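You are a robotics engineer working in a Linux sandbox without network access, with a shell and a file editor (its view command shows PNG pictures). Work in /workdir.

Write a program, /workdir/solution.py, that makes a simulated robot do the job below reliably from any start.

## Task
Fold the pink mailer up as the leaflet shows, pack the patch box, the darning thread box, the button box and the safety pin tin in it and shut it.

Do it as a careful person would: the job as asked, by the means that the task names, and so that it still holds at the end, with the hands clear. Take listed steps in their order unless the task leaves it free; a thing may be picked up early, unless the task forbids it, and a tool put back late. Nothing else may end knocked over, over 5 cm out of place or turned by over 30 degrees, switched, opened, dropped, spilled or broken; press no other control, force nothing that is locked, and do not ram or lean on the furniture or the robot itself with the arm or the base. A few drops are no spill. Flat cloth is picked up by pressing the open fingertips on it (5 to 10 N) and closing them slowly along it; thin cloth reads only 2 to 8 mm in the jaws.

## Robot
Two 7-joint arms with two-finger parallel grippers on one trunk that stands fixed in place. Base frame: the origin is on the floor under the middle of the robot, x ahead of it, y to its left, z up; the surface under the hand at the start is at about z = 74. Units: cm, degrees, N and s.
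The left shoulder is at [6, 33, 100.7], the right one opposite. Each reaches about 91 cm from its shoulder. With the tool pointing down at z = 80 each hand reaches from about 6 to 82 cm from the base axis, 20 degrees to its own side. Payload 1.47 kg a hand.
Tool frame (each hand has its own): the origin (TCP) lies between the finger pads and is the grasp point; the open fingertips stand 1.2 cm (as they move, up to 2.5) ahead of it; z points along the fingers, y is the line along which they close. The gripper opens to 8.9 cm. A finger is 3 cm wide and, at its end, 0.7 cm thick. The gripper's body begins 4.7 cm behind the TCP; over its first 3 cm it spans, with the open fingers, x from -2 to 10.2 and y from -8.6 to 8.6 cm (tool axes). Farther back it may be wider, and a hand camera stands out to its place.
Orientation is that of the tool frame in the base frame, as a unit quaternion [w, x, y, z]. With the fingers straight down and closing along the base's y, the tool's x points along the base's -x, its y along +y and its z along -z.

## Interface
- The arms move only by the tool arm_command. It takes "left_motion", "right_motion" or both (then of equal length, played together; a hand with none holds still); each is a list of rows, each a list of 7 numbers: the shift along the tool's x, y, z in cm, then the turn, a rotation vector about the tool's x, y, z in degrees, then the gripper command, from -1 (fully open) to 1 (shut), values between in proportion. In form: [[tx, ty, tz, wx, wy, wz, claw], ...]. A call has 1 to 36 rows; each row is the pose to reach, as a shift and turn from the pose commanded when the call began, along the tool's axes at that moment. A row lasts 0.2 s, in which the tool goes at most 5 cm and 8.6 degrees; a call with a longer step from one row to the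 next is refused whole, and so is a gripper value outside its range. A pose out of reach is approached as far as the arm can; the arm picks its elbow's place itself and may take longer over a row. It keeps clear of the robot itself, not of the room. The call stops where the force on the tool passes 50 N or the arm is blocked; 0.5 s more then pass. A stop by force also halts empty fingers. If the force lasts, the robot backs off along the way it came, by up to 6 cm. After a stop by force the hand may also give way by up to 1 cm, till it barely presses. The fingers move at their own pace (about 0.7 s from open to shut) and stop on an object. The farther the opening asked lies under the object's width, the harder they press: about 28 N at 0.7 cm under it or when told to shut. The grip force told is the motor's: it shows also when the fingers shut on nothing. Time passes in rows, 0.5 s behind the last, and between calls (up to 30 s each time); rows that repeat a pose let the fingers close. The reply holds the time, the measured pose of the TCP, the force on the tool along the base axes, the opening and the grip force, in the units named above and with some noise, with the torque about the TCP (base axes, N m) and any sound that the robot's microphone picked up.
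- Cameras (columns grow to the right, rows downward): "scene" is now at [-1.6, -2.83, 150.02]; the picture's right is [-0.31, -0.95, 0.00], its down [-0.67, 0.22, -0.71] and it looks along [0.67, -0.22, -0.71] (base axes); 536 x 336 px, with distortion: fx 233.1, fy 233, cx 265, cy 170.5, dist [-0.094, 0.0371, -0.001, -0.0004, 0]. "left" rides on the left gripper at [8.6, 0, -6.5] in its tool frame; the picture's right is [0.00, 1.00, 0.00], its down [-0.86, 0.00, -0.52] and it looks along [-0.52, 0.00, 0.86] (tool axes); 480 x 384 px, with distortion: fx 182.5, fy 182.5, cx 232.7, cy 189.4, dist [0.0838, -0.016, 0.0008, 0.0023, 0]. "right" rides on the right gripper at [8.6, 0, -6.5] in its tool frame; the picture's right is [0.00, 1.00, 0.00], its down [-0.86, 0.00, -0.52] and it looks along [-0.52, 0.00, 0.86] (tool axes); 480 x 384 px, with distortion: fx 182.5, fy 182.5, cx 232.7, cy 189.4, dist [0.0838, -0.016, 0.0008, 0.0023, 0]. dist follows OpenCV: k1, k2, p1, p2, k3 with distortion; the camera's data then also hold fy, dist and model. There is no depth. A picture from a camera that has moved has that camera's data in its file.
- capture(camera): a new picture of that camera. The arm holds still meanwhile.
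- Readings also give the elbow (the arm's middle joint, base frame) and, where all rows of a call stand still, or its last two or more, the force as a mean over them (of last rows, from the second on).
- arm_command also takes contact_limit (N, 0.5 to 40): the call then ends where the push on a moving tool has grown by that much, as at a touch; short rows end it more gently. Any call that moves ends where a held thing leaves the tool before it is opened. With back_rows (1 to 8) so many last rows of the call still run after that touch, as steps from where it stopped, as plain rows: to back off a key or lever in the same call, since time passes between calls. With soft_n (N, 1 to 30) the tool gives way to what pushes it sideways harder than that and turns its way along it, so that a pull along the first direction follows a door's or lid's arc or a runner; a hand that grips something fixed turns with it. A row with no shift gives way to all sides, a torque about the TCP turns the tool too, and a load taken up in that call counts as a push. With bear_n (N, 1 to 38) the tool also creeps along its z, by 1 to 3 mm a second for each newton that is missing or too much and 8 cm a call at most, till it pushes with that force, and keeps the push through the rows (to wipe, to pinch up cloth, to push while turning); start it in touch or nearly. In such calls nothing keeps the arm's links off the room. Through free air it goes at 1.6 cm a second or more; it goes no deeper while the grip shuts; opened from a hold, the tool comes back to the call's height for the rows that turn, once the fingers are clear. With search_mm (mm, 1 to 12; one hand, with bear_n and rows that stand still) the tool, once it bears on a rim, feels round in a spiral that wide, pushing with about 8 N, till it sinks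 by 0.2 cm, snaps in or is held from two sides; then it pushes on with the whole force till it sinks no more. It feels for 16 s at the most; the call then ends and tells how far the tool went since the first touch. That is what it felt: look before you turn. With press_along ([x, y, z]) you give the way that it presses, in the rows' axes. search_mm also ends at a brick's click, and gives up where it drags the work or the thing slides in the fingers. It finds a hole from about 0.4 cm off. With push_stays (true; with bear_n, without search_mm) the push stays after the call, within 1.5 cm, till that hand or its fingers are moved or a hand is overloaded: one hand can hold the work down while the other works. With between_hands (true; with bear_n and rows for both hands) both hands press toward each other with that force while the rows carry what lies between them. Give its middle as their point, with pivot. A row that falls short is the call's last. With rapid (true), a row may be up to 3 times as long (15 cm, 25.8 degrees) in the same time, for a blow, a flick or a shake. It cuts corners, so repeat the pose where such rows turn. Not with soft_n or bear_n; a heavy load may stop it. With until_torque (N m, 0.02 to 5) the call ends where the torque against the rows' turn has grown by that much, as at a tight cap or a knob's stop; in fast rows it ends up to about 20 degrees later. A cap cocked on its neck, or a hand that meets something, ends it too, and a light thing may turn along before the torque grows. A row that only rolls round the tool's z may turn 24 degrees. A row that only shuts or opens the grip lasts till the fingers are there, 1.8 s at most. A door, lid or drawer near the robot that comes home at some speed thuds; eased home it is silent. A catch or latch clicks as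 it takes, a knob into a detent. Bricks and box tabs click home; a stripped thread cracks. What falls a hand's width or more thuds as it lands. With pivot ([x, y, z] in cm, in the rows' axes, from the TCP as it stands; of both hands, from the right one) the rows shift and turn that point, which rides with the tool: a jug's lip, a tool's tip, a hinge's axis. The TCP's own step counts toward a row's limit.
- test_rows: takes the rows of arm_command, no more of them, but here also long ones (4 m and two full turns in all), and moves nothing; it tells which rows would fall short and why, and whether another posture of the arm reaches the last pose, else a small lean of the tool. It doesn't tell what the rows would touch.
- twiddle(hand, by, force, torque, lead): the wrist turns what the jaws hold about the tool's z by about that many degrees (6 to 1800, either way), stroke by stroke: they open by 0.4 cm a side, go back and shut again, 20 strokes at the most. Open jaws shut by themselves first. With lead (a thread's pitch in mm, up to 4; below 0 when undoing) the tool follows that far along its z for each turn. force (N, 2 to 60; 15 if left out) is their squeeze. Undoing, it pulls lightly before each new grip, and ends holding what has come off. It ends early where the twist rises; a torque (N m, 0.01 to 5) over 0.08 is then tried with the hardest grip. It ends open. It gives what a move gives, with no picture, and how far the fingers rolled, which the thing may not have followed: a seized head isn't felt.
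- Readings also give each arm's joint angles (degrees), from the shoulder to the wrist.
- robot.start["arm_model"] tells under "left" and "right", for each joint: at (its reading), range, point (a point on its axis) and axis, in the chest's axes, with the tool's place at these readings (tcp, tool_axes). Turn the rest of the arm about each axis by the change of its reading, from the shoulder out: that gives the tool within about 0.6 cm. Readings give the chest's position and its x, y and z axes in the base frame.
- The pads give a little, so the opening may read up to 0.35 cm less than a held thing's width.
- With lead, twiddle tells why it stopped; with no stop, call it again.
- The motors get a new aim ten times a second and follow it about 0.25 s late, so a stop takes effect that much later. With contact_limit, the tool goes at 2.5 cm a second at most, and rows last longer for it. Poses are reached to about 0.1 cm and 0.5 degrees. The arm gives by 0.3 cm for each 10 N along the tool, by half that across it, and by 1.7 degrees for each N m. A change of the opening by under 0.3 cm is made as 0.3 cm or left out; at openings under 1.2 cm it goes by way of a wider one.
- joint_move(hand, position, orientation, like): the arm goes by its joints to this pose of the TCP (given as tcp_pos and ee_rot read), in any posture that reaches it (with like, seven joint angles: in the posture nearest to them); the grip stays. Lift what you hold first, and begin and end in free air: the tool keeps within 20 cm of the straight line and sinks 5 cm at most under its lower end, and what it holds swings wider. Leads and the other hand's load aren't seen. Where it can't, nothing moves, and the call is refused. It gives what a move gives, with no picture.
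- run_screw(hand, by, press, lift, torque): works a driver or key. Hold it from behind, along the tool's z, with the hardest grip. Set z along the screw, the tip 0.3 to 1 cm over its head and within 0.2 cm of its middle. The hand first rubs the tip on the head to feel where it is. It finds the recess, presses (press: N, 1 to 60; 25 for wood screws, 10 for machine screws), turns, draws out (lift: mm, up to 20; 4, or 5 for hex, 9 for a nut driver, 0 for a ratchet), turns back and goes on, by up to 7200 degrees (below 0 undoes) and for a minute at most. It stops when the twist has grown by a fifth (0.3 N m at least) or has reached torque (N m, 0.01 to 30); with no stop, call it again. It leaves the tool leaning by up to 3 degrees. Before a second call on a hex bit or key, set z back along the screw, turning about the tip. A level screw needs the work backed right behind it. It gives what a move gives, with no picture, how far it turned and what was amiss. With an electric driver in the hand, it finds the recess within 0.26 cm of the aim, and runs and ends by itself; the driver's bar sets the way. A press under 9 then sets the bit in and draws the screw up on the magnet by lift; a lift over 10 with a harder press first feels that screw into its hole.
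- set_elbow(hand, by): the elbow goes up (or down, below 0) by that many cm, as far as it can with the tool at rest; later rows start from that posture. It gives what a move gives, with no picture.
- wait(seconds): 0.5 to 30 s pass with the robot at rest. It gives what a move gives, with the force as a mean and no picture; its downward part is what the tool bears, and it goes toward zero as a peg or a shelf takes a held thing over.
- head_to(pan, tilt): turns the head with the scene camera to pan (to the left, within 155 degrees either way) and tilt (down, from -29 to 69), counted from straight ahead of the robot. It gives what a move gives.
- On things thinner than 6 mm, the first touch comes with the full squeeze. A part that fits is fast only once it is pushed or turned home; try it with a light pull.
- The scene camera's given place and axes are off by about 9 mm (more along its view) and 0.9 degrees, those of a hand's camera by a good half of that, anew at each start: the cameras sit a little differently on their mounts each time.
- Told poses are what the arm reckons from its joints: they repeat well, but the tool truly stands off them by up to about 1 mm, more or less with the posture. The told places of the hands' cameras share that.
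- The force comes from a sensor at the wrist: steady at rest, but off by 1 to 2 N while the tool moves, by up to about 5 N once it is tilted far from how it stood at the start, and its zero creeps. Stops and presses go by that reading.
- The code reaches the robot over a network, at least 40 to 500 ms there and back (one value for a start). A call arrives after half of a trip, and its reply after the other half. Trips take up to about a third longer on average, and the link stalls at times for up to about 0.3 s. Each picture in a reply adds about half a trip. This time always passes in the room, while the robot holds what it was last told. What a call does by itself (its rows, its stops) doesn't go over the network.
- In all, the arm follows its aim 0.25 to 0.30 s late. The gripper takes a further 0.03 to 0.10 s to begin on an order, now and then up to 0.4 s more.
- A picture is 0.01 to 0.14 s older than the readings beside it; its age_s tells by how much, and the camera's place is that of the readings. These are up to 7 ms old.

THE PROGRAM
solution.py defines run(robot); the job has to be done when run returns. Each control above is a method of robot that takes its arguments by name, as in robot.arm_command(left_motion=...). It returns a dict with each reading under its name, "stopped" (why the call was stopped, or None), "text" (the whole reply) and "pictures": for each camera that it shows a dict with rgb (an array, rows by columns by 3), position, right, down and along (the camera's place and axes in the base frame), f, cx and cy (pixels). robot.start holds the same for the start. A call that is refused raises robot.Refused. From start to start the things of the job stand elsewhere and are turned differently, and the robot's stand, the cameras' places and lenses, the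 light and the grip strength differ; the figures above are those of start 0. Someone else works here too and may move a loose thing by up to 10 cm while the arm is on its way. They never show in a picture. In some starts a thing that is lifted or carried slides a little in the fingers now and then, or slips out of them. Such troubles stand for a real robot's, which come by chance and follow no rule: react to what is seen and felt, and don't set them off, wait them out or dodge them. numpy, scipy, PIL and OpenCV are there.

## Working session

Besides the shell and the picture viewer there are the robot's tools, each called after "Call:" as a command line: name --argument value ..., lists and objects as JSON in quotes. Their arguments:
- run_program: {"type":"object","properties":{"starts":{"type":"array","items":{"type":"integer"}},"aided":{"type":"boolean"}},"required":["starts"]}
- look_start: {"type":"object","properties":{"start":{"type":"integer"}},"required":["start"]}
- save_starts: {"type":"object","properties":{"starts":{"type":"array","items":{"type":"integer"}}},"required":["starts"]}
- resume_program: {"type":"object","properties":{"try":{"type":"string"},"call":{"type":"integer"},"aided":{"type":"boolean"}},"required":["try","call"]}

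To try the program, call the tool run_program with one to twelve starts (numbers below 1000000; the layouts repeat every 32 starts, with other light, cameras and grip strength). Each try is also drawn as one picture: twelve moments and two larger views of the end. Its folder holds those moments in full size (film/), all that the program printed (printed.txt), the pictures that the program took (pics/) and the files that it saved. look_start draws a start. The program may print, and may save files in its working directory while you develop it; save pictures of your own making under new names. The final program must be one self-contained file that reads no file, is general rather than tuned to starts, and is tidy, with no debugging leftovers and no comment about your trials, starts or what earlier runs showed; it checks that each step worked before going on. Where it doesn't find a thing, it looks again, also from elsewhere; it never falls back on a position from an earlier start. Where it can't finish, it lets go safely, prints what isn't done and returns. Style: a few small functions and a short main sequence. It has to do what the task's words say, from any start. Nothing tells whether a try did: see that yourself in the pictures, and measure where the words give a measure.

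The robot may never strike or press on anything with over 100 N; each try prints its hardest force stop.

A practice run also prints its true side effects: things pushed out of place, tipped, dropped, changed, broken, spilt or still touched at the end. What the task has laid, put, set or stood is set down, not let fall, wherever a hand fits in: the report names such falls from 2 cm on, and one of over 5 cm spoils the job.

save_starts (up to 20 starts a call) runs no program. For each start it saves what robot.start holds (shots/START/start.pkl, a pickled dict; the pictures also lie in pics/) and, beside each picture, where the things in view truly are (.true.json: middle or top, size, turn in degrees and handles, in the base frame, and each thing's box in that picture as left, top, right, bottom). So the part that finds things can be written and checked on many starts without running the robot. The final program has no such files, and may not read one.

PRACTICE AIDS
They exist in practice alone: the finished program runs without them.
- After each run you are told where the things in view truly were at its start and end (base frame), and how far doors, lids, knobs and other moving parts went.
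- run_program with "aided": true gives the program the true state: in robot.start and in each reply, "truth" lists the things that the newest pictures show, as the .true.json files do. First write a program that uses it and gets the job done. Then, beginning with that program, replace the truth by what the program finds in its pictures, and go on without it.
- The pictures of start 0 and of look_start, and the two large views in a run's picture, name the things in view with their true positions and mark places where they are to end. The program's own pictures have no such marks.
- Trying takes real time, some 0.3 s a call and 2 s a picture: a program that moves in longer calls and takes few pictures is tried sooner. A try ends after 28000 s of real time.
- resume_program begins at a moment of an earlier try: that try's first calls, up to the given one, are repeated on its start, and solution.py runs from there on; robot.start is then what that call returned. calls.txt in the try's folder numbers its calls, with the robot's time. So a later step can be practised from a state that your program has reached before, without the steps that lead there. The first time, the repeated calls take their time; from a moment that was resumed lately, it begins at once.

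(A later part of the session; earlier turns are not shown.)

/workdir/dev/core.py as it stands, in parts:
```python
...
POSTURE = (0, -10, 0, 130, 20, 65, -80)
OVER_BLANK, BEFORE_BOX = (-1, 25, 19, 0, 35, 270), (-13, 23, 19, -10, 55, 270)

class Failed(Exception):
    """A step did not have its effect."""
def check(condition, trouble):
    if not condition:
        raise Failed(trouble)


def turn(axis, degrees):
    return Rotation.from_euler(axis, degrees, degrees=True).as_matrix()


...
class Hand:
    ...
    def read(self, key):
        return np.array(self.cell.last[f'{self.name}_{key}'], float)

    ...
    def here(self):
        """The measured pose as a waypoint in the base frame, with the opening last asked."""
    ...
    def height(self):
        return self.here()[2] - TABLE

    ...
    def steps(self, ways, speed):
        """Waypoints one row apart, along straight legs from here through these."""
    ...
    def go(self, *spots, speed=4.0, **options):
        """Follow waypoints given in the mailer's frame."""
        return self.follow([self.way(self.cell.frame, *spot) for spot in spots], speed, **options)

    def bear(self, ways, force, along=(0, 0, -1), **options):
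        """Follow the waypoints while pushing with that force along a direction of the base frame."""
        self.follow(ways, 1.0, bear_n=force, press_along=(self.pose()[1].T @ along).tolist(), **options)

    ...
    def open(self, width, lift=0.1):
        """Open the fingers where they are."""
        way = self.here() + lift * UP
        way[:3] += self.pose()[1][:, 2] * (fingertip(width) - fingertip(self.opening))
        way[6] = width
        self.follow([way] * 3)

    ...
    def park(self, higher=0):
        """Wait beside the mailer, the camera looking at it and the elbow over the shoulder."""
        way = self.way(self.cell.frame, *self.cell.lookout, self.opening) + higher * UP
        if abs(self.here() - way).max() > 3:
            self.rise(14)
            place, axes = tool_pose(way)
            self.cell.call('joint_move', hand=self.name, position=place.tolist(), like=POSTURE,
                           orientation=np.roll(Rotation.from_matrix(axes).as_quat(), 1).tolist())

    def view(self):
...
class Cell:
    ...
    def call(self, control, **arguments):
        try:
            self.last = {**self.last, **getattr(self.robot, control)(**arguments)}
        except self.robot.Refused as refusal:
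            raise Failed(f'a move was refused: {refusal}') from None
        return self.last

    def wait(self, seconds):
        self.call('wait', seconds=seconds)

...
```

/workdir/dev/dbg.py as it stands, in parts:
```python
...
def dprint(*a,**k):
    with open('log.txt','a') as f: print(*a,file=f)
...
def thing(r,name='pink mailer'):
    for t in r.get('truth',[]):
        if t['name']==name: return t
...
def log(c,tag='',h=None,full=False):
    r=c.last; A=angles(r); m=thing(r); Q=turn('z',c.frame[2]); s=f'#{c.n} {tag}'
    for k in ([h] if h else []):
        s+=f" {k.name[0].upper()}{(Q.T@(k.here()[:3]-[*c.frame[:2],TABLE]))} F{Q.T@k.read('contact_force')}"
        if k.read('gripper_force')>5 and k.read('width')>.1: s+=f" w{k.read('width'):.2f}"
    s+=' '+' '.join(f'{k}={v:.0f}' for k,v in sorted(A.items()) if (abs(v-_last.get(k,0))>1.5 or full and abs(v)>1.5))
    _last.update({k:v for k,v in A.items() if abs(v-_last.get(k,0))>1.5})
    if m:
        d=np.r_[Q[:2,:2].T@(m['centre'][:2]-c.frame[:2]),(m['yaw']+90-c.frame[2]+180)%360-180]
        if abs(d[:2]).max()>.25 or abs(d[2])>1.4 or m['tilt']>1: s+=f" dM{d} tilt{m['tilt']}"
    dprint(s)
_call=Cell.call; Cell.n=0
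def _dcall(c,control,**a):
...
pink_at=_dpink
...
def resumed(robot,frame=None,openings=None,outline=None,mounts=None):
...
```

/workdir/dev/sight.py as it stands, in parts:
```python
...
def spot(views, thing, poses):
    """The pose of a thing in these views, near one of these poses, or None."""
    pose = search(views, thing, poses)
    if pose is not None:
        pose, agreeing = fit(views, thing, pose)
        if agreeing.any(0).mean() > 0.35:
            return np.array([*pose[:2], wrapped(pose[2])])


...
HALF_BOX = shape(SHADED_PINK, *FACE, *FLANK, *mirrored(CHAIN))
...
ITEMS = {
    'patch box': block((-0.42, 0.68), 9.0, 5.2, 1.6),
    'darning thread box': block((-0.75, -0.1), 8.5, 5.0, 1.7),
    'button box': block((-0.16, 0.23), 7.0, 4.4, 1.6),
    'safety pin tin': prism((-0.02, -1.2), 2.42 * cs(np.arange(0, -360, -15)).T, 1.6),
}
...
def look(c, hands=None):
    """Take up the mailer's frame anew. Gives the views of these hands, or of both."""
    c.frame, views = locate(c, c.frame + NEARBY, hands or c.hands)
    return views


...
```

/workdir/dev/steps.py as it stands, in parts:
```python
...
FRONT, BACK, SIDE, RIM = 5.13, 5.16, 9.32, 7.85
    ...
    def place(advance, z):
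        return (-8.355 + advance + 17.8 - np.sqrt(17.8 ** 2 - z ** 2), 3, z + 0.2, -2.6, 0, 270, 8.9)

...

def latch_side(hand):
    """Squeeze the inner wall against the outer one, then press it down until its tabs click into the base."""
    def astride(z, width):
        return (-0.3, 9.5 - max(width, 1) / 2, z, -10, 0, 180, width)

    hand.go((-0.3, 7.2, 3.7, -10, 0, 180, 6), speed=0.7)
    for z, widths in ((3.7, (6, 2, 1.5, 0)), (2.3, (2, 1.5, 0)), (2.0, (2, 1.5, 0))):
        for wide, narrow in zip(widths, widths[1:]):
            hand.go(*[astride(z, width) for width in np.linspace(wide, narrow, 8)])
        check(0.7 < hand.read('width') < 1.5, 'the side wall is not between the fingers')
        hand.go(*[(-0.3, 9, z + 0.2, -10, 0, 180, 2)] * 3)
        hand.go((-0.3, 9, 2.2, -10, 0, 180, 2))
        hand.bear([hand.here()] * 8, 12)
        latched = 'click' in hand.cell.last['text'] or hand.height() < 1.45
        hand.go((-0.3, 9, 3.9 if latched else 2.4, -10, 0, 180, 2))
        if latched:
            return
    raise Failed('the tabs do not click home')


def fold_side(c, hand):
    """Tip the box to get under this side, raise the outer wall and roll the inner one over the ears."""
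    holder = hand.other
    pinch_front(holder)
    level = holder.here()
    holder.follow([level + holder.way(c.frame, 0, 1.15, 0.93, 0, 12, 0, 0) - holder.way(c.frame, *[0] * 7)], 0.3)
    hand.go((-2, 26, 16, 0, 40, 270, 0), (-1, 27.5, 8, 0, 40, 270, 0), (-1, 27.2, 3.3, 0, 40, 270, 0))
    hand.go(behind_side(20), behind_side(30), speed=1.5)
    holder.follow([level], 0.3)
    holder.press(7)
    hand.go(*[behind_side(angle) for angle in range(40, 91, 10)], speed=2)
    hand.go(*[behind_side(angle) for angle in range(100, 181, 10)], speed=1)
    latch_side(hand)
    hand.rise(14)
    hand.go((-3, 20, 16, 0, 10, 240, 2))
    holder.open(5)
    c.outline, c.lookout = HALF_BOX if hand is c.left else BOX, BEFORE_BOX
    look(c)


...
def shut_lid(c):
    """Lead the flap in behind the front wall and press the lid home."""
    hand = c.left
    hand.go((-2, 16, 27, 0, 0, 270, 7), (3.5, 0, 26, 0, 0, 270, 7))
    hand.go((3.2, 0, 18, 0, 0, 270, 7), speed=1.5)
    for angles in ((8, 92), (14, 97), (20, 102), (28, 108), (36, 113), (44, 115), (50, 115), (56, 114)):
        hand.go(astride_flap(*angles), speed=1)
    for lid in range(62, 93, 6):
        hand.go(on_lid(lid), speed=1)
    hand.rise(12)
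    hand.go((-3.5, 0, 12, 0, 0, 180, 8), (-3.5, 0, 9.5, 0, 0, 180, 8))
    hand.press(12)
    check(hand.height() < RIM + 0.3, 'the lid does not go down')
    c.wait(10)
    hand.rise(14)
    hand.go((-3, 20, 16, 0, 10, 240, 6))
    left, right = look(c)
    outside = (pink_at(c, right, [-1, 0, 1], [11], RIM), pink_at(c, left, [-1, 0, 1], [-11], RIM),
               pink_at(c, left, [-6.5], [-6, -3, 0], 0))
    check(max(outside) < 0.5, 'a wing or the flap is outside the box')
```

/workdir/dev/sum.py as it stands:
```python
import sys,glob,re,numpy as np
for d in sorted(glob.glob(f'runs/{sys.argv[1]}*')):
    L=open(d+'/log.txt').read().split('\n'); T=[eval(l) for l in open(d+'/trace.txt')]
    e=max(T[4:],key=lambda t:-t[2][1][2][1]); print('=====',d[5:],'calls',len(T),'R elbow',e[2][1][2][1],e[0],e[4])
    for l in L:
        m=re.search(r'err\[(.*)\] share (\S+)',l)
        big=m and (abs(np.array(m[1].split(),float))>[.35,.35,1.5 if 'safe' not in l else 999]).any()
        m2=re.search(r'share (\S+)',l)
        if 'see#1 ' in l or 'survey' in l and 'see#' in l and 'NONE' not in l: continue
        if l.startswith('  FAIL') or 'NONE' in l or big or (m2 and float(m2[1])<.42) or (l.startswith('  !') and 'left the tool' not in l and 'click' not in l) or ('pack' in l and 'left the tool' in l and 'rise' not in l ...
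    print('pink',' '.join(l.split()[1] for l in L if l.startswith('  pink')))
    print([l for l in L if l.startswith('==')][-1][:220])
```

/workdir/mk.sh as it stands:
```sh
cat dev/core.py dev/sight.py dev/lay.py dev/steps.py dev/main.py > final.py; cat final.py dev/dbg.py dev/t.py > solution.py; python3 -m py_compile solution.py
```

Call:
run_program --starts '[7,28]' --aided true

```text
start 7: the program ran to its end; ended at 975 s after 403 calls; force stops 0; side effects: none; picture: runs/058_start7/film.png
truly, at the start (base frame, cm): pink mailer middle [56.8, 2.1, 74.1], turned -89.0 degrees; patch box middle [67.0, 30.9, 74.8], turned 92.0 degrees; pink mailer inside top [57.2, 2.1, 74.3], turned -89.0 degrees; darning thread box middle [57.6, -36.7, 74.8], turned 86.0 degrees; button box middle [55.1, 35.6, 74.8], turned 15.0 degrees; safety pin tin middle [68.9, -39.7, 74.8], turned 98.0 degrees; pink mailer right front ear middle [48.0, -9.3, 74.1], turned to -0.0 degrees (shut 90.0, open 0.0); pink mailer right wall top middle [56.9, -15.3, 74.1], turned to 0.0 degrees (shut 90.0, open 0.0); pink mailer right outer wall middle [56.9, -11.1, 74.1], turned to -0.0 degrees (shut 90.0, open 0.0); pink mailer right inner wall middle [57.0, -19.4, 74.1], turned to 0.0 degrees (shut 90.0, open 0.0); pink mailer front wall middle [47.8, 2.0, 74.1], turned to -0.0 degrees (shut 90.0, open 0.0); pink mailer left front ear middle [47.8, 13.3, 74.1], turned to -0.0 degrees (shut 90.0, open 0.0); pink mailer right back ear middle [65.7, -9.1, 74.1], turned to 0.0 degrees (shut 90.0, open 0.0); pink mailer left wall top middle [56.6, 19.5, 74.1], turned to 0.0 degrees (shut 90.0, open 0.0); pink mailer left outer wall middle [56.6, 15.3, 74.1], turned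 to -0.0 degrees (shut 90.0, open 0.0); pink mailer left inner wall middle [56.5, 23.6, 74.1], turned to 0.0 degrees (shut 90.0, open 0.0)
truly, at the end (base frame, cm): pink mailer right wall top middle [51.8, -12.3, 81.9], turned to 89.0 degrees (shut 90.0, open 0.0); pink mailer left wall top middle [52.4, 5.7, 81.9], turned to 89.6 degrees (shut 90.0, open 0.0); pink mailer right outer wall middle [51.8, -12.6, 78.0], turned to 89.7 degrees (shut 90.0, open 0.0); pink mailer right inner wall middle [51.8, -11.9, 78.1], turned to 90.5 degrees (shut 90.0, open 0.0); pink mailer left outer wall middle [52.4, 6.1, 78.0], turned to 89.7 degrees (shut 90.0, open 0.0); pink mailer right lid wing middle [52.1, -11.3, 78.8], turned to 93.6 degrees (shut 90.0, open 0.0); pink mailer left inner wall middle [52.4, 5.4, 78.1], turned to 89.8 degrees (shut 90.0, open 0.0); pink mailer left lid wing middle [52.6, 4.7, 78.8], turned to 93.5 degrees (shut 90.0, open 0.0); pink mailer front wall middle [46.9, -3.1, 78.0], turned to 89.3 degrees (shut 90.0, open 0.0); pink mailer lid middle [52.1, -3.3, 81.6], turned to 91.5 degrees (shut 90.0, open 0.0); pink mailer back wall middle [57.2, -3.4, 78.0], turned to 91.0 degrees (shut 90.0, open 0.0)
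truly, parts that move: pink mailer right front ear turns from 90 (shut) to 0 (open) degrees: -0 at the start, -26.6 to 152.9 on the way, 89.5 at the end; pink mailer right wall top turns from 90 (shut) to 0 (open) degrees: 0 at the start, -0.9 to 98 on the way, 89 at the end; pink mailer right outer wall turns from 90 (shut) to 0 (open) degrees: -0 at the start, -0 to 90.1 on the way, 89.7 at the end; pink mailer right inner wall turns from 90 (shut) to 0 (open) degrees: 0 at the start, 0 to 110.4 on the way, 90.5 at the end; pink mailer front wall turns from 90 (shut) to 0 (open) degrees: -0 at the start, -0.1 to 147.9 on the way, 89.3 at the end; pink mailer left front ear turns from 90 (shut) to 0 (open) degrees: -0 at the start, -26.6 to 148.2 on the way, 89.5 at the end; pink mailer right back ear turns from 90 (shut) to 0 (open) degrees: 0 at the start, -69.7 to 145.6 on the way, 89.5 at the end; pink mailer left wall top turns from 90 (shut) to 0 (open) degrees: 0 at the start, 0 to 96.4 on the way, 89.6 at the end
Trouble trying to pack the button box: it slipped out of the fingers.
The mailer is folded, packed and shut.

start 28: the program ran to its end; ended at 639 s after 287 calls; force stops 1, the hardest at 54 N; side effects: none; picture: runs/058_start28/film.png
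truly, at the start (base frame, cm): pink mailer middle [62.5, -1.0, 74.1], turned 32.0 degrees; patch box middle [58.1, 43.2, 74.8], turned -150.0 degrees; pink mailer inside top [62.3, -0.7, 74.3], turned 32.0 degrees; darning thread box middle [49.2, -34.9, 74.8], turned 13.0 degrees; button box middle [47.2, 44.2, 74.8], turned 115.0 degrees; safety pin tin middle [58.7, -28.6, 74.8], turned 71.0 degrees; pink mailer tuck flap middle [48.5, 21.3, 74.1], turned to -0.0 degrees (shut 90.0, open 0.0); pink mailer left inner wall middle [44.3, -12.5, 74.1], turned to 0.0 degrees (shut 90.0, open 0.0); pink mailer left lid wing middle [43.7, 8.1, 74.1], turned to 0.0 degrees (shut 90.0, open 0.0); pink mailer lid middle [53.0, 14.1, 74.1], turned to -0.0 degrees (shut 90.0, open 0.0); pink mailer left wall top middle [47.8, -10.3, 74.1], turned to 0.0 degrees (shut 90.0, open 0.0); pink mailer left outer wall middle [51.3, -8.0, 74.1], turned to -0.0 degrees (shut 90.0, open 0.0); pink mailer left front ear middle [57.7, -14.5, 74.1], turned to -0.0 degrees (shut 90.0, open 0.0); pink mailer left back ear middle [48.2, 0.5, 74.1], turned to 0.0 degrees (shut 90.0, open 0.0); pink mailer back wall middle [57.7, 6.6, 74.1], turned to -0.0 degrees (shut 90.0, open 0.0); pink mailer right lid wing middle [62.4, 19.9, 74.1], turned to 0.0 degrees (shut 90.0, open 0.0)
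truly, at the end (base frame, cm): pink mailer middle [38.1, -1.2, 79.3], turned -105.0 degrees; patch box middle [58.1, 43.2, 74.8], turned -150.0 degrees; pink mailer inside top [38.2, -1.2, 78.9], turned -105.0 degrees; darning thread box middle [49.2, -34.9, 74.8], turned 13.0 degrees; button box middle [47.2, 44.2, 74.8], turned 115.0 degrees; safety pin tin middle [58.7, -28.6, 74.8], turned 71.0 degrees; pink mailer right front ear middle [39.2, -10.9, 82.1], turned to 86.5 degrees (shut 90.0, open 0.0); pink mailer right wall top middle [39.5, -17.0, 79.3], turned to 54.4 degrees (shut 90.0, open 0.0); pink mailer right outer wall middle [37.4, -13.6, 79.3], turned to 43.1 degrees (shut 90.0, open 0.0); pink mailer right inner wall middle [42.8, -14.7, 79.3], turned to 47.2 degrees (shut 90.0, open 0.0); pink mailer right back ear middle [39.2, -11.0, 76.5], turned to 85.8 degrees (shut 90.0, open 0.0); pink mailer front wall middle [41.8, -2.2, 84.4], turned to 91.0 degrees (shut 90.0, open 0.0); pink mailer left outer wall middle [44.3, 6.8, 79.3], turned to 89.7 degrees (shut 90.0, open 0.0); pink mailer right lid wing middle [47.3, -15.1, 74.3], turned to 1.2 degrees (shut 90.0, open 0.0); pink mailer back wall middle [41.8, -2.2, 74.2], turned to 90.4 degrees (shut 90.0, open 0.0); pink mailer lid middle [50.3, -4.5, 74.2], turned to 0.2 degrees (shut 90.0, open 0.0)
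truly, parts that move: pink mailer tuck flap turns from 90 (shut) to 0 (open) degrees: -0 at the start, -0 to 2.6 on the way, 0.9 at the end; pink mailer left inner wall turns from 90 (shut) to 0 (open) degrees: 0 at the start, 0 to 109.8 on the way, 91.4 at the end; pink mailer left lid wing turns from 90 (shut) to 0 (open) degrees: 0 at the start, 0 to 0.1 on the way, 0.1 at the end; pink mailer lid turns from 90 (shut) to 0 (open) degrees: -0 at the start, -0 to 8.8 on the way, 0.2 at the end; pink mailer left wall top turns from 90 (shut) to 0 (open) degrees: 0 at the start, 0 to 96.9 on the way, 88 at the end; pink mailer left outer wall turns from 90 (shut) to 0 (open) degrees: -0 at the start, -0 to 90.1 on the way, 89.7 at the end; pink mailer left front ear turns from 90 (shut) to 0 (open) degrees: -0 at the start, -22.4 to 148.8 on the way, 89.5 at the end; pink mailer left back ear turns from 90 (shut) to 0 (open) degrees: 0 at the start, -68.2 to 142 on the way, 89.5 at the end
Trouble trying to fold and latch the right side: stopped in row 2 (right hand): the arm was blocked; the commanded pose is now the measured one.
Trouble trying to fold and latch the right side: the side wall is not between the fingers.
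Trouble trying to fold and latch the right side: stopped in row 3 (left hand): the force on the tool passed its limit at 54 N (the readings are from after the stop); the commanded pose is now the measured one.
Trouble trying to fold and latch the right side: a move was refused: it found no way there; nothing moved.
Not done: fold and latch the right side; pack the patch box; pack the darning thread box; pack the button box; pack the safety pin tin; fold the left wing; fold the right wing; fold the tuck flap; shut the lid
```

```bash
cd /workdir && python3 dev/sum.py 058; grep -h "see#.*pink.*look" runs/058_start7/log.txt | tail -11 | cut -c1-80
```

```text
===== 058_start28 calls 284 R elbow -42.51 276 park<locate
  !237 park<locate stopped (right hand): the arm was blocked
  !246 fold_side stopped in row 2 (right hand): the arm was blocked
  FAIL#246 stopped in row 2 (right hand): the arm was blocked; the commanded pose is now the measured one
  !247 park<let_go stopped (right hand): the arm was blocked (forearm on something outside)
  FAIL#269 the side wall is not between the fingers
  !275 park<let_go stopped (right hand): the arm was blocked
  !276 park<locate stopped (right hand): the arm was blocked
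  see#278 pink [ 43.2  -4.  -14.4] err[ 4.99 -1.13  0.63] share 0.45 locate<look
  !281 pinch_front<fold_side stopped in row 3 (left hand): the force on the tool passed its limit at 54 N (the readings are from after the stop)
  FAIL#281 stopped in row 3 (left hand): the force on the tool passed its limit at 54 N (the readings are from after the stop); the commanded pose is 
pink 1.00 0.00 0.00 0.00 0.00 0.00 0.00
== 284 fold and latch the right side False LWt=88 LbE=90 LfE=90 LiW=91 LoW=90 RWt=54 RbE=86 RfE=86 RiW=47 RoW=43 bW=90 fW=91
===== 058_start7 calls 403 R elbow -42.72 239 park<find_item
  see#269 butt [55.5 35.7 14.7] err[ 0.39  0.06 -0.34] share 0.60 pick_up<pack
  !274 pack heard: thud | stopped in row 3 (left hand): the held thing left the tool
  FAIL#275 it slipped out of the fingers
  see#288 butt [55.5 35.4 11.6] err[ 0.4   0.1  -0.41] share 0.60 pick_up<pack
  see#310 safe [ 69.1 -39.2  -0.2] err[ 0.21  0.48 81.81] share 0.73 pick_up<pack
pink 1.00 0.00 0.00 0.00 0.00 0.00 0.00 0.00 0.00 0.00 0.00 0.00
== 403 shut the lid True LWt=90 LbE=90 LfE=90 LiW=90 LlG=94 LoW=90 RWt=89 RbE=90 RfE=90 RiW=90 RlG=94 RoW=90 T=88 bW=91 fW=89 l=92
  see#183 pink [52.1 -3.5 -2. ] err[0.11 0.13 0.03] share 0.88 locate<look
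  see#212 pink [52.1 -3.3 -1.9] err[0.15 0.11 0.11] share 1.00 locate<look
  see#236 pink [52.4 -3.3 -1.7] err[0.15 0.09 0.29] share 1.00 locate<look
  see#260 pink [52.3 -3.3 -1.7] err[0.14 0.12 0.32] share 1.00 locate<look
  see#279 pink [52.3 -3.3 -1.7] err[0.12 0.11 0.28] share 1.00 locate<look
  see#303 pink [52.3 -3.3 -1.6] err[0.12 0.13 0.36] share 1.00 locate<look
  see#327 pink [52.3 -3.3 -1.7] err[0.13 0.15 0.25] share 1.00 locate<look
  see#343 pink [52.4 -3.3 -1.8] err[0.1  0.09 0.2 ] share 1.00 locate<look
  see#359 pink [52.4 -3.3 -1.9] err[0.13 0.11 0.14] share 1.00 locate<look
  see#376 pink [52.5 -3.3 -1.9] err[0.09 0.12 0.07] share 1.00 locate<look
  see#403 pink [52.2 -3.2 -1.6] err[0.12 0.14 0.44] share 1.00 locate<look
```

View /workdir/runs/058_start7/film.png

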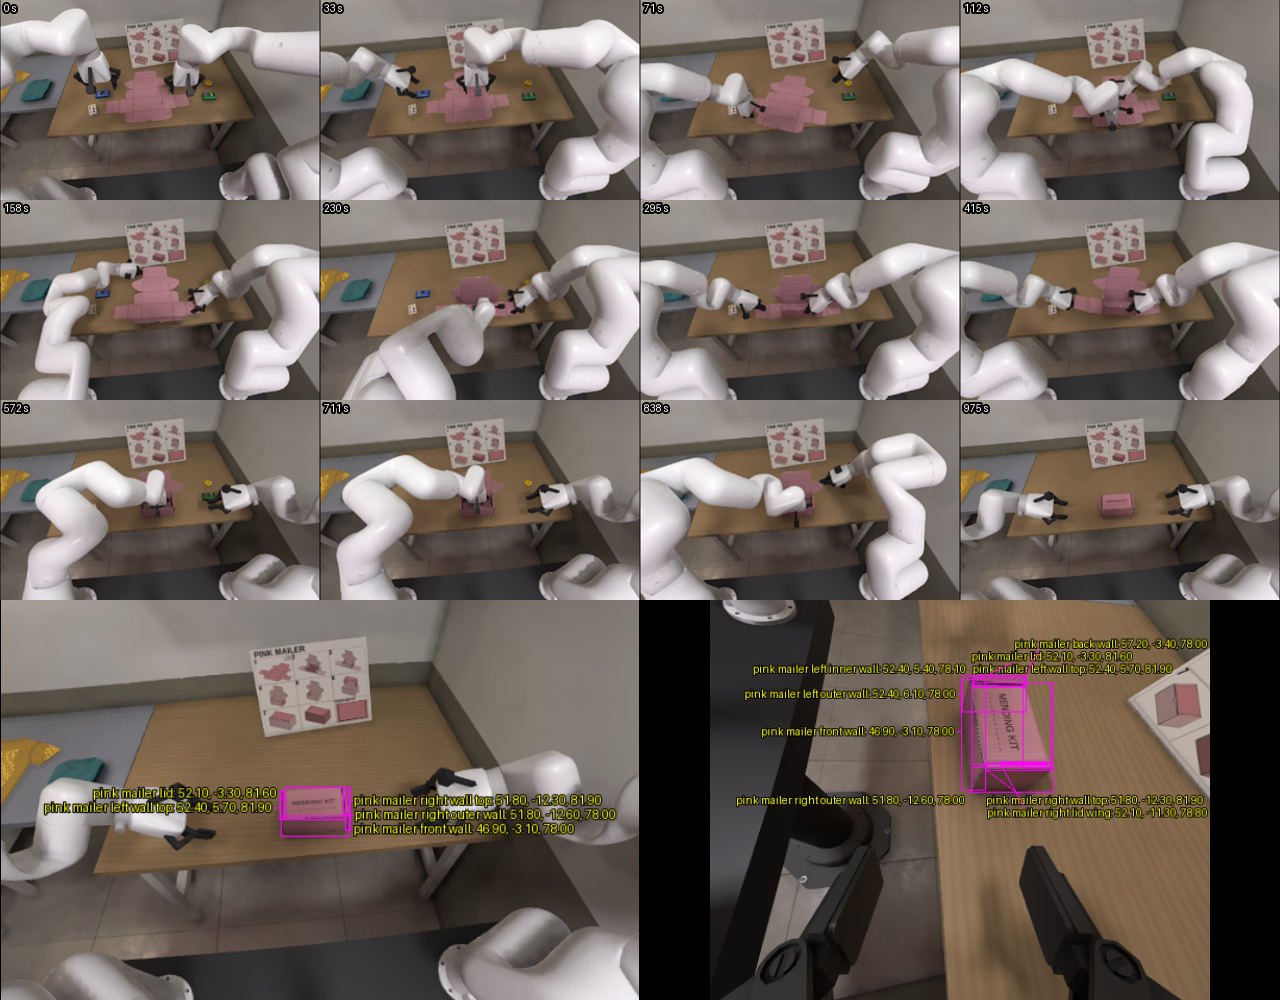

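```bash
cd /workdir && sed -n '/^#27[0-9] /p' runs/058_start7/log.txt | head -6| cut -c1-120; cat dev/tr.py; python3 dev/tr.py 058_start28 R 234 247
```

```text
#270 pick_up<pack L[ 2.  39.1  2.6] F[0.4 0.2 0.3] 
#271 pick_up<pack L[ 2.  39.   0.5] F[0.2 0.2 0.3] 
#272 pick_up<pack L[ 2.  39.   0.6] F[0.3 0.4 0.4] w4.39 
#273 pack L[ 2.  39.  10.5] F[0.2 0.5 0.1] w4.39 
#274 pack L[ 0.9 36.8 10.5] F[0.3 0.7 0.4] 
#275 pack L[-7. 21. 11.] F[0.6 0.1 0.4] 
import sys,numpy as np
T=[eval(l) for l in open(f'runs/{sys.argv[1]}/trace.txt')]
k='LR'.index(sys.argv[2]); a,b=map(int,sys.argv[3:5]); last=None
for t in T:
    if a<=t[0]<=b and (last is None or abs(np.array(t[2][k][1])-last).max()>1.5): print(t[0],t[4][:14],t[2][k][0],np.round(t[2][k][1]).astype(int).tolist(),np.round(t[2][k][2]).astype(int).tolist())
    last=np.array(t[2][k][1])
236 rise<park [42.2, -0.5, 88.1, -0.1, -35.1, -270.3, 5.0] [38, -1, -5, 137, 54, 36, -100] [10, -31, 130]
237 park<locate [35.5, -18.5, 92.5, -9.9, -51.1, -271.7, 5.0] [27, -40, -32, 165, 44, 49, -118] [-6, -42, 126]
247 park<let_go [35.0, -18.4, 92.3, -9.5, -52.2, -271.0, 3.3] [23, -39, -30, 165, 46, 51, -122] [-7, -41, 126]
```

```bash
cd /workdir && grep "^>>" runs/058_start28/log.txt | tail -2 | head -1; M=$(grep "^>>" runs/058_start28/log.txt | tail -1 | sed 's/.*mounts=//'); cat > dev/t.py <<E
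def run(robot):
    c=resumed(robot,outline=HALF_BOX,mounts=$M)
    for lo in [(-5,20,19,0,30,225),(-8,17,19,0,25,240),(-10,17,19,0,30,270),(-4,19,19,10,30,210),(-6,20,19,10,30,235)]:
        c.lookout=lo
        try:
            look(c); dprint(lo,c.right.read('joint angles'),c.right.read('elbow'),c.left.read('elbow'))
        except Failed as e: dprint(lo,e)
E
sh mk.sh
```

```text
>> 210 fold and latch the left side | frame=[47.17, 4.37, -0.31] mounts=[[0.63, 0.77, 0.86, -0.63, 0.24, -0.79], [0.1, 0.32, 0.86, -0.48, 0.15, -0.24]]
```

Call:
resume_program --try "058_start28" --call 236 --aided true

```text
start 28: the program ran to its end; ended at 565 s after 20 calls; force stops 0; side effects: none; picture: runs/059_start28/film.png
truly, at the start (base frame, cm): pink mailer middle [62.5, -1.0, 74.1], turned 32.0 degrees; patch box middle [58.1, 43.2, 74.8], turned -150.0 degrees; pink mailer inside top [62.3, -0.7, 74.3], turned 32.0 degrees; darning thread box middle [49.2, -34.9, 74.8], turned 13.0 degrees; button box middle [47.2, 44.2, 74.8], turned 115.0 degrees; safety pin tin middle [58.7, -28.6, 74.8], turned 71.0 degrees; pink mailer tuck flap middle [48.5, 21.3, 74.1], turned to -0.0 degrees (shut 90.0, open 0.0); pink mailer left inner wall middle [44.3, -12.5, 74.1], turned to 0.0 degrees (shut 90.0, open 0.0); pink mailer left lid wing middle [43.7, 8.1, 74.1], turned to 0.0 degrees (shut 90.0, open 0.0); pink mailer lid middle [53.0, 14.1, 74.1], turned to -0.0 degrees (shut 90.0, open 0.0); pink mailer left wall top middle [47.8, -10.3, 74.1], turned to 0.0 degrees (shut 90.0, open 0.0); pink mailer left outer wall middle [51.3, -8.0, 74.1], turned to -0.0 degrees (shut 90.0, open 0.0); pink mailer left front ear middle [57.7, -14.5,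 74.1], turned to -0.0 degrees (shut 90.0, open 0.0); pink mailer left back ear middle [48.2, 0.5, 74.1], turned to 0.0 degrees (shut 90.0, open 0.0); pink mailer back wall middle [57.7, 6.6, 74.1], turned to -0.0 degrees (shut 90.0, open 0.0); pink mailer right lid wing middle [62.4, 19.9, 74.1], turned to 0.0 degrees (shut 90.0, open 0.0)
truly, at the end (base frame, cm): pink mailer middle [47.6, 4.1, 74.1], turned -90.0 degrees; patch box middle [58.1, 43.2, 74.8], turned -150.0 degrees; pink mailer inside top [48.0, 4.1, 74.3], turned -90.0 degrees; darning thread box middle [49.2, -34.9, 74.8], turned 13.0 degrees; button box middle [47.2, 44.2, 74.8], turned 115.0 degrees; safety pin tin middle [58.7, -28.6, 74.8], turned 71.0 degrees; pink mailer right lid wing middle [52.9, -7.0, 86.7], turned to 0.1 degrees (shut 90.0, open 0.0); pink mailer left lid wing middle [53.0, 15.1, 86.7], turned to 0.1 degrees (shut 90.0, open 0.0); pink mailer left wall top middle [47.6, 13.1, 81.9], turned to 88.2 degrees (shut 90.0, open 0.0); pink mailer right front ear middle [44.6, -5.1, 77.9], turned to 85.0 degrees (shut 90.0, open 0.0); pink mailer right inner wall middle [47.4, -17.4, 74.2], turned to 0.5 degrees (shut 90.0, open 0.0); pink mailer left outer wall middle [47.6, 13.4, 78.0], turned to 89.6 degrees (shut 90.0, open 0.0); pink mailer right wall top middle [47.5, -13.3, 74.2], turned to -0.5 degrees (shut 90.0, open 0.0); pink mailer left inner wall middle [47.6, 12.7, 78.1], turned to 91.2 degrees (shut 90.0, open 0.0); pink mailer right back ear middle [50.5, -5.2, 77.9], turned to 83.1 degrees (shut 90.0, open 0.0); pink mailer right outer wall middle [47.5, -9.1, 74.2], turned to 0.4 degrees (shut 90.0, open 0.0)
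truly, parts that move: pink mailer tuck flap turns from 90 (shut) to 0 (open) degrees: -0 at the start, -0 to 2.6 on the way, 1 at the end; pink mailer left inner wall turns from 90 (shut) to 0 (open) degrees: 0 at the start, 0 to 109.8 on the way, 91.2 at the end; pink mailer left lid wing turns from 90 (shut) to 0 (open) degrees: 0 at the start, 0 to 0.1 on the way, 0.1 at the end; pink mailer lid turns from 90 (shut) to 0 (open) degrees: -0 at the start, -0 to 8.8 on the way, 0.8 at the end; pink mailer left wall top turns from 90 (shut) to 0 (open) degrees: 0 at the start, 0 to 96.9 on the way, 88.2 at the end; pink mailer left outer wall turns from 90 (shut) to 0 (open) degrees: -0 at the start, -0 to 90.1 on the way, 89.6 at the end; pink mailer left front ear turns from 90 (shut) to 0 (open) degrees: -0 at the start, -22.4 to 148.8 on the way, 89.5 at the end; pink mailer left back ear turns from 90 (shut) to 0 (open) degrees: 0 at the start, -68.2 to 142 on the way, 89.4 at the end
```

```bash
cd /workdir && grep -v "^#" runs/059*/log.txt | cut -c1-150
```

```text
  see#4 pink [47.5  4.2 -0.2] err[-0.05  0.12 -0.24] share 0.88 locate<look
(-5, 20, 19, 0, 30, 225) [  55.4  -22.5  -42.8  142.3   18.9   48.5 -133.2] [  4.6 -41.3 129.2] [  2.3  41.3 129.1]
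  see#8 pink [47.5  4.2 -0.3] err[-0.08  0.14 -0.34] share 0.92 locate<look
(-8, 17, 19, 0, 25, 240) [  31.8  -21.4  -12.1  145.1   25.3   49.6 -115.3] [  1.5 -37.1 129.9] [ -0.3  41.1 128.7]
  see#12 pink [47.5  4.2 -0.3] err[-0.08  0.11 -0.27] share 0.89 locate<look
(-10, 17, 19, 0, 30, 270) [ 12.2 -25.4   4.7 149.2  39.1  53.5 -96.3] [ -1.7 -34.2 129.4] [ -2.7  37.8 128.8]
  see#16 pink [47.5  4.2 -0.3] err[-0.07  0.13 -0.31] share 1.00 locate<look
(-4, 19, 19, 10, 30, 210) [  51.4   -8.3  -40.8  130.5   29.2   63.2 -153.7] [  8.5 -35.4 130.3] [  8.2  44.9 127.9]
  see#20 pink [47.5  4.2 -0.3] err[-0.09  0.14 -0.29] share 0.95 locate<look
(-6, 20, 19, 10, 30, 235) [  47.4  -13.2  -37.2  134.9   26.6   62.3 -127.3] [  6.6 -37.1 130.2] [  5.9  38.1 130. ]
```

```bash
cd /workdir && sed -n '/^>> 239/,/^#272/p' runs/058_start28/log.txt | cut -c1-130 | grep -v "left the tool"
```

```text
>> 239 fold and latch the right side | frame=[47.51, 4.24, -0.27] mounts=[[0.63, 0.77, 0.86, -0.63, 0.24, -0.79], [0.1, 0.32, 0.86
#240 pinch_front<fold_side L[-5.6  4.3 14. ] F[-0.5 -1.2  0.4] 
#241 pinch_front<fold_side L[-5.1  4.3  5. ] F[-0.3 -1.2  0.1] 
#242 pinch_front<fold_side L[-5.1  4.3  5. ] F[-0.3 -1.3  0.8] w0.27 
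#243 press<pinch_front L[-5.1  4.2  5.1] F[-1.2 -0.5  6.7] w0.32 
#244 press<pinch_front L[-5.1  4.2  5. ] F[ 0.4 -0.7  7.5] w0.27 
#245 fold_side L[-5.1  5.3  5.9] F[ 0.3 -2.5  4.4] w0.27  dM[ 0.1  0.1 -0.7] tilt11
#246 fold_side R[-11.8 -22.8  18.6] F[ 3.7 -0.8 -3.4]  dM[ 0.1  0.1 -0.7] tilt11
  !246 fold_side stopped in row 2 (right hand): the arm was blocked
  FAIL#246 stopped in row 2 (right hand): the arm was blocked; the commanded pose is now the measured one
#247 park<let_go JM  dM[-0.  -0.  -0.7] tilt10
  !247 park<let_go stopped (right hand): the arm was blocked (forearm on something outside)
#248 open<let_go L[-5.2  5.2  5.9] F[-0.4 -1.5  0.4]  dM[ 0.2  0.7 -0.7] tilt0
#249 rise<let_go L[-5.2  5.2 19. ] F[-0.5 -1.4  0.4]  dM[ 0.2  0.7 -0.7] tilt0
#250 park<let_go JM  dM[ 0.2  0.7 -0.7] tilt0
  see#252 pink [47.6  5.1 -1.1] err[-0.09  0.15 -0.05] share 0.90 locate<look
#253 pinch_front<fold_side L[-5.7  4.4 14. ] F[-0.1 -1.1  0.2] 
#254 pinch_front<fold_side L[-5.1  4.3  5. ] F[-0.4 -1.2  0.1] 
#255 pinch_front<fold_side L[-5.1  4.3  5.1] F[-0.1 -2.2  3. ] w0.27 
#256 press<pinch_front L[-5.1  4.3  5.1] F[-1.  -1.8  5.6] w0.27 
#257 press<pinch_front L[-5.1  4.2  5.1] F[-1.3  0.8  7.8] w0.27 
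#258 fold_side L[-5.1  5.2  6. ] F[-0.5 -2.3  4.6] w0.27  dM[ 0.1 -0.   0.1] tilt11
#259 fold_side R[ -1.  -27.3   3.3] F[ 3.3 -0.7 -2.2]  dM[0.1 0.1 0.1] tilt12
#260 fold_side R[ -1.  -21.6   5.4] F[ 3.  -1.1 -2.3] RWt=4 RiW=4 RoW=8 dM[0.1 0.1 0.1] tilt12
#261 fold_side L[-5.1  4.1  5.1] F[-1.1 -1.4  5.2] w0.32 RWt=8 RiW=7 RoW=27
#262 press<fold_side L[-5.1  4.1  5.1] F[ 0.  -0.9  5.3] w0.32 
#263 press<fold_side L[-5.1  4.1  5.1] F[-0.6 -0.7  7.6] w0.32 
#264 fold_side R[ -1.  -10.9  13.4] F[ 2. -1. -1.] RWt=6 RiW=5 RoW=86
#265 fold_side R[-1.  -6.7  8.3] F[1.2 0.6 1.6] RWt=82 RbE=89 RfE=89 RiW=12 RoW=88
#266 latch_side<fold_side R[-0.3 -7.2  3.8] F[-0.   0.9  1.4] RWt=99 RiW=34 RoW=90
#267 latch_side<fold_side R[-0.2 -8.5  3.6] F[ 1.  -1.3  1.3] w2.31 RiW=64
#268 latch_side<fold_side R[-0.3 -8.6  3.7] F[1.4 1.8 0.1] w2.25 RWt=96 RiW=68
#269 latch_side<fold_side R[-0.3 -8.9  3.8] F[0.6 3.4 0.7] w1.95 RWt=86 RiW=81 dM[ 0.1 -0.3  0.1] tilt0
  FAIL#269 the side wall is not between the fingers
#270 open<let_go L[-5.1  4.1  4.9] F[-0.5 -1.   0.4] RWt=85 RiW=83 dM[ 0.1 -0.5  0.1] tilt0
#271 rise<let_go L[-5.1  4.1 19. ] F[-0.4 -1.4  0.5] RiW=85 dM[ 0.1 -0.5  0.1] tilt0
#272 park<let_go JM RWt=82 RiW=87 dM[ 0.1 -0.4  1.1] tilt0
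```

```bash
cd /workdir && cat > dev/an.py <<'E'
import sys
T=[eval(l) for l in open(f'runs/{sys.argv[1]}/trace.txt')]
a,b=map(int,sys.argv[2:4]); K=sys.argv[4:]
for t in T:
    if a<=t[0]<=b: print(t[0],t[4][:12],' '.join(f'{k}={t[3].get(k,0):.1f}' for k in K))
E
python3 dev/an.py 058_start28 263 270 bW fW RoW RWt RiW RfE RbE; for r in 058_start28 058_start7 057_start21 057_start7; do echo $r; grep "latch_side" runs/$r/log.txt | head -22 | grep -v "\!" | cut -c1-110 | sed 's/latch_side<fold_side//' | awk 'NR<=5||(NR>=9&&NR<=13)'; done
```

```text
263 press<fold_s bW=88.7 fW=90.2 RoW=27.0 RWt=7.8 RiW=7.2 RfE=84.9 RbE=83.1
264 fold_side bW=88.7 fW=90.1 RoW=86.2 RWt=5.5 RiW=5.0 RfE=84.9 RbE=83.1
265 fold_side bW=88.7 fW=89.7 RoW=88.1 RWt=81.6 RiW=11.6 RfE=89.3 RbE=89.3
266 latch_side<f bW=88.7 fW=89.7 RoW=89.9 RWt=98.8 RiW=34.1 RfE=89.5 RbE=89.5
267 latch_side<f bW=88.7 fW=89.9 RoW=89.7 RWt=98.4 RiW=63.8 RfE=89.5 RbE=89.5
268 latch_side<f bW=88.7 fW=90.1 RoW=89.3 RWt=95.7 RiW=67.8 RfE=89.4 RbE=89.4
269 latch_side<f bW=88.7 fW=90.1 RoW=89.2 RWt=86.3 RiW=80.7 RfE=89.4 RbE=89.4
270 open<let_go bW=88.7 fW=90.1 RoW=89.2 RWt=84.7 RiW=83.0 RfE=89.4 RbE=89.4
058_start28
#224  L[-0.3  7.2  3.8] F[0.2 0.  2. ] LWt=96 LiW=40 dM[ 0.3 -0.4  0.3] tilt0
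#225  L[-0.4  8.2  3.6] F[-0.4 -5.7  0.7] w2.29 LiW=66 dM[ 0.3 -0.2  0.3] tilt0
#226  L[-0.3  8.7  3.7] F[-0.5 -8.7  0.6] w1.89 LWt=84 LiW=84 dM[0.3 0.1 0.3] tilt1
#227  L[-0.2  9.1  3.9] F[-1.6 -5.3  3.5] w0.97 LWt=70 LiW=110 LoW=90 dM[0.4 0.1 0.3] tilt
#228  L[-0.3  9.3  3.7] F[-0.1  0.1  0.6] LWt=79 LiW=101 dM[ 0.4 -0.2  0.3] tilt0
#266  R[-0.3 -7.2  3.8] F[-0.   0.9  1.4] RWt=99 RiW=34 RoW=90
#267  R[-0.2 -8.5  3.6] F[ 1.  -1.3  1.3] w2.31 RiW=64
#268  R[-0.3 -8.6  3.7] F[1.4 1.8 0.1] w2.25 RWt=96 RiW=68
#269  R[-0.3 -8.9  3.8] F[0.6 3.4 0.7] w1.95 RWt=86 RiW=81 dM[ 0.1 -0.3  0.1] tilt0
058_start7
#168  L[-0.3  7.2  3.7] F[-0.1 -0.2  1.4] LWt=96 LiW=39
#169  L[-0.3  8.3  3.6] F[ 0.3 -2.  -0.4] w2.23 LWt=94 LiW=70
#170  L[-0.3  8.6  3.7] F[ 0.  -3.6 -0.5] w1.93 LWt=84 LiW=83
#171  L[-0.3  9.1  3.8] F[-0.4 -3.8  0.3] w0.95 LWt=80 LiW=100 LoW=90 bW=88
#172  L[-0.2  9.3  3.8] F[0.3 0.5 0.1] 
#197  R[-0.4 -7.1  3.7] F[-0.3  1.4  0.5] RWt=98 RiW=37
#198  R[-0.3 -8.4  3.7] F[ 0.5  2.8 -1.8] w2.29 RiW=66
#199  R[-0.2 -8.6  3.7] F[ 0.7  3.2 -1.5] w2.09 RWt=90 RiW=76
#200  R[-0.3 -9.2  4. ] F[0.3 1.4 3.8] w0.92 RWt=70 RfE=90 RiW=110 RoW=90
#201  R[-0.4 -9.1  3.7] F[ 0.1 -0.3 -0.3] RWt=78 RiW=102
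057_start21
#168  L[-0.3  7.2  3.7] F[-0.7 -0.5  0.8] LWt=96 LiW=39
#169  L[-0.3  8.4  3.6] F[-0.8 -2.2 -3.4] w2.27 LiW=66
#170  L[-0.3  8.7  3.8] F[-0.4 -2.7 -1.9] w1.92 LWt=84 LiW=84
#171  L[-0.3  9.1  3.8] F[ 0.4 -0.3  3.5] w0.93 LWt=70 LiW=110 LoW=90
#172  L[-0.4  9.1  3.7] F[-0.3  0.1  0. ] LWt=78 LiW=102
#197  R[-0.3 -7.2  3.7] F[0.3 1.1 0.3] RWt=98 RiW=38 dM[-0.1  0.3 -0.9] tilt0
#198  R[-0.3 -8.3  3.7] F[-0.4  3.5 -1.3] w2.27 RiW=66
#199  R[-0.3 -8.6  3.8] F[-0.3  4.5 -0.6] w1.95 RWt=86 RiW=82
#200  R[-0.3 -9.1  3.9] F[-0.1  3.7  2.8] w0.96 RWt=71 RiW=109
#201  R[-0.2 -9.2  3.7] F[-0.   0.5 -0.6] RWt=78 RiW=101
057_start7
#168  L[-0.2  7.1  3.7] F[-0.3 -0.6  1. ] LWt=97 LiW=40 dM[-0.  -0.4  0.3] tilt0
#169  L[-0.4  8.3  3.7] F[-0.1 -4.7 -0.5] w2.23 LWt=95 LiW=69
#170  L[-0.3  8.5  3.7] F[-0.8 -5.8 -0.4] w1.87 LWt=84 LiW=85
#171  L[-0.3  9.   3.9] F[-2.1 -4.8  2.3] w0.95 LWt=70 LiW=110
#172  L[-0.2  9.4  3.7] F[-0.1 -0.6  0.4] LWt=78 LiW=102
#197  R[-0.3 -7.2  3.7] F[-0.   0.8  0.9] RWt=98 RiW=37
#198  R[-0.2 -8.4  3.7] F[ 0.5  2.5 -0.6] w2.29 RiW=66
#199  R[-0.3 -8.6  3.8] F[ 0.8  3.6 -0.9] w2.03 RWt=89 RiW=77
#200  R[-0.3 -9.2  3.9] F[-0.3  0.4  5.6] w0.92 RWt=69 RiW=111 RoW=90
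#201  R[-0.3 -9.1  3.6] F[ 0.  -0.2 -0.4] RWt=79 RiW=101grep: warning: stray \ before !
grep: warning: stray \ before !
grep: warning: stray \ before !
grep: warning: stray \ before !
```

```bash
cd /workdir && python3 - <<'E'
s=open('dev/core.py').read()
s=s.replace("(-13, 23, 19, -10, 55, 270)","(-10, 17, 19, 0, 30, 270)")
s=s.replace('''            self.cell.call('joint_move', hand=self.name, position=place.tolist(), like=POSTURE,
                           orientation=np.roll(Rotation.from_matrix(axes).as_quat(), 1).tolist())
''','''            reply = self.cell.call('joint_move', hand=self.name, position=place.tolist(), like=POSTURE,
                                   orientation=np.roll(Rotation.from_matrix(axes).as_quat(), 1).tolist())
            check(not reply['stopped'], reply['stopped'])
''')
open('dev/core.py','w').write(s)
s=open('dev/sight.py').read()
s=s.replace("if agreeing.any(0).mean() > 0.35:","if agreeing.any(0).mean() > 0.05 + 0.3 * len(views):")
open('dev/sight.py','w').write(s)
s=open('dev/steps.py').read()
a=s.index('def latch_side'); b=s.index('def fold_side')
s=s[:a]+'''def press_tabs(hand):
    """Press on the top of a side wall with the roots of the fingers; tells whether its tabs went home."""
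    hand.go(*[(-0.3, 9, hand.height() + 0.1, -10, 0, 180, 2)] * 3)
    hand.go((-0.3, 9, 2.2, -10, 0, 180, 2))
    hand.bear([hand.here()] * 8, 12)
    latched = 'click' in hand.cell.last['text'] or hand.height() < 1.45
    hand.go((-0.3, 9, 3.9 if latched else 2.4, -10, 0, 180, 2))
    return latched


def latch_side(hand):
    """Squeeze the inner wall against the outer one, deeper each time, until its tabs click into the base."""
    hand.go((-0.3, 7.2, 3.7, -10, 0, 180, 6), speed=0.7)
    for z in (3.7, 2.6, 2.3, 2.0):
        for widths in (np.linspace(hand.opening, 2, 8), np.linspace(2, 1.5, 8), np.linspace(1.5, 0, 8)):
            hand.go(*[(-0.3, 9.5 - max(width, 1) / 2, z, -10, 0, 180, width) for width in widths])
        hand.cell.wait(2)
        check(hand.read('width') > 0.7, 'the side wall is not between the fingers')
        if hand.read('width') > 1.5:
            hand.open(3)
        elif press_tabs(hand):
            return
    raise Failed('the tabs do not click home')


'''+s[b:]
s=s.replace('''    left, right = look(c)
    outside = (pink_at(c, right, [-1, 0, 1], [11], RIM), pink_at(c, left, [-1, 0, 1], [-11], RIM),
               pink_at(c, left, [-6.5], [-6, -3, 0], 0))''','''    left, right = look(c)
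    outside = (pink_at(c, left, [-1, 0, 1], [12], RIM), pink_at(c, right, [-1, 0, 1], [-12], RIM),
               pink_at(c, left, [-6.5], [0, 3, 6], 0))''')
open('dev/steps.py','w').write(s)
s=open('dev/dbg.py').read()
s=s.replace('''    dprint(s)
_call''','''    if h and h.read('gripper_force')>5 and h.read('width')>3.5 and 'press' not in tag:
        for k in ITEMS:
            t=thing(r,k)
            if t and np.linalg.norm(t['centre']-h.here()[:3])<6:
                y=h.here()[5]-180; s+=f" held{turn('z',-y)@(t['centre']-h.here()[:3])} yaw{(t['yaw']-y+90)%180-90:.0f} tilt{t.get('tilt')} t{r['clock']:.1f}"; break
    dprint(s)
_call''')
open('dev/dbg.py','w').write(s)
s=open('dev/sum.py').read()
s=s.replace("print('pink',","print('latch',sum('press_tabs' in l and not l.startswith('  ') for l in L)//4,'pink',")
open('dev/sum.py','w').write(s)
E
: > dev/t.py; sh mk.sh
```

```text
(no output)
```

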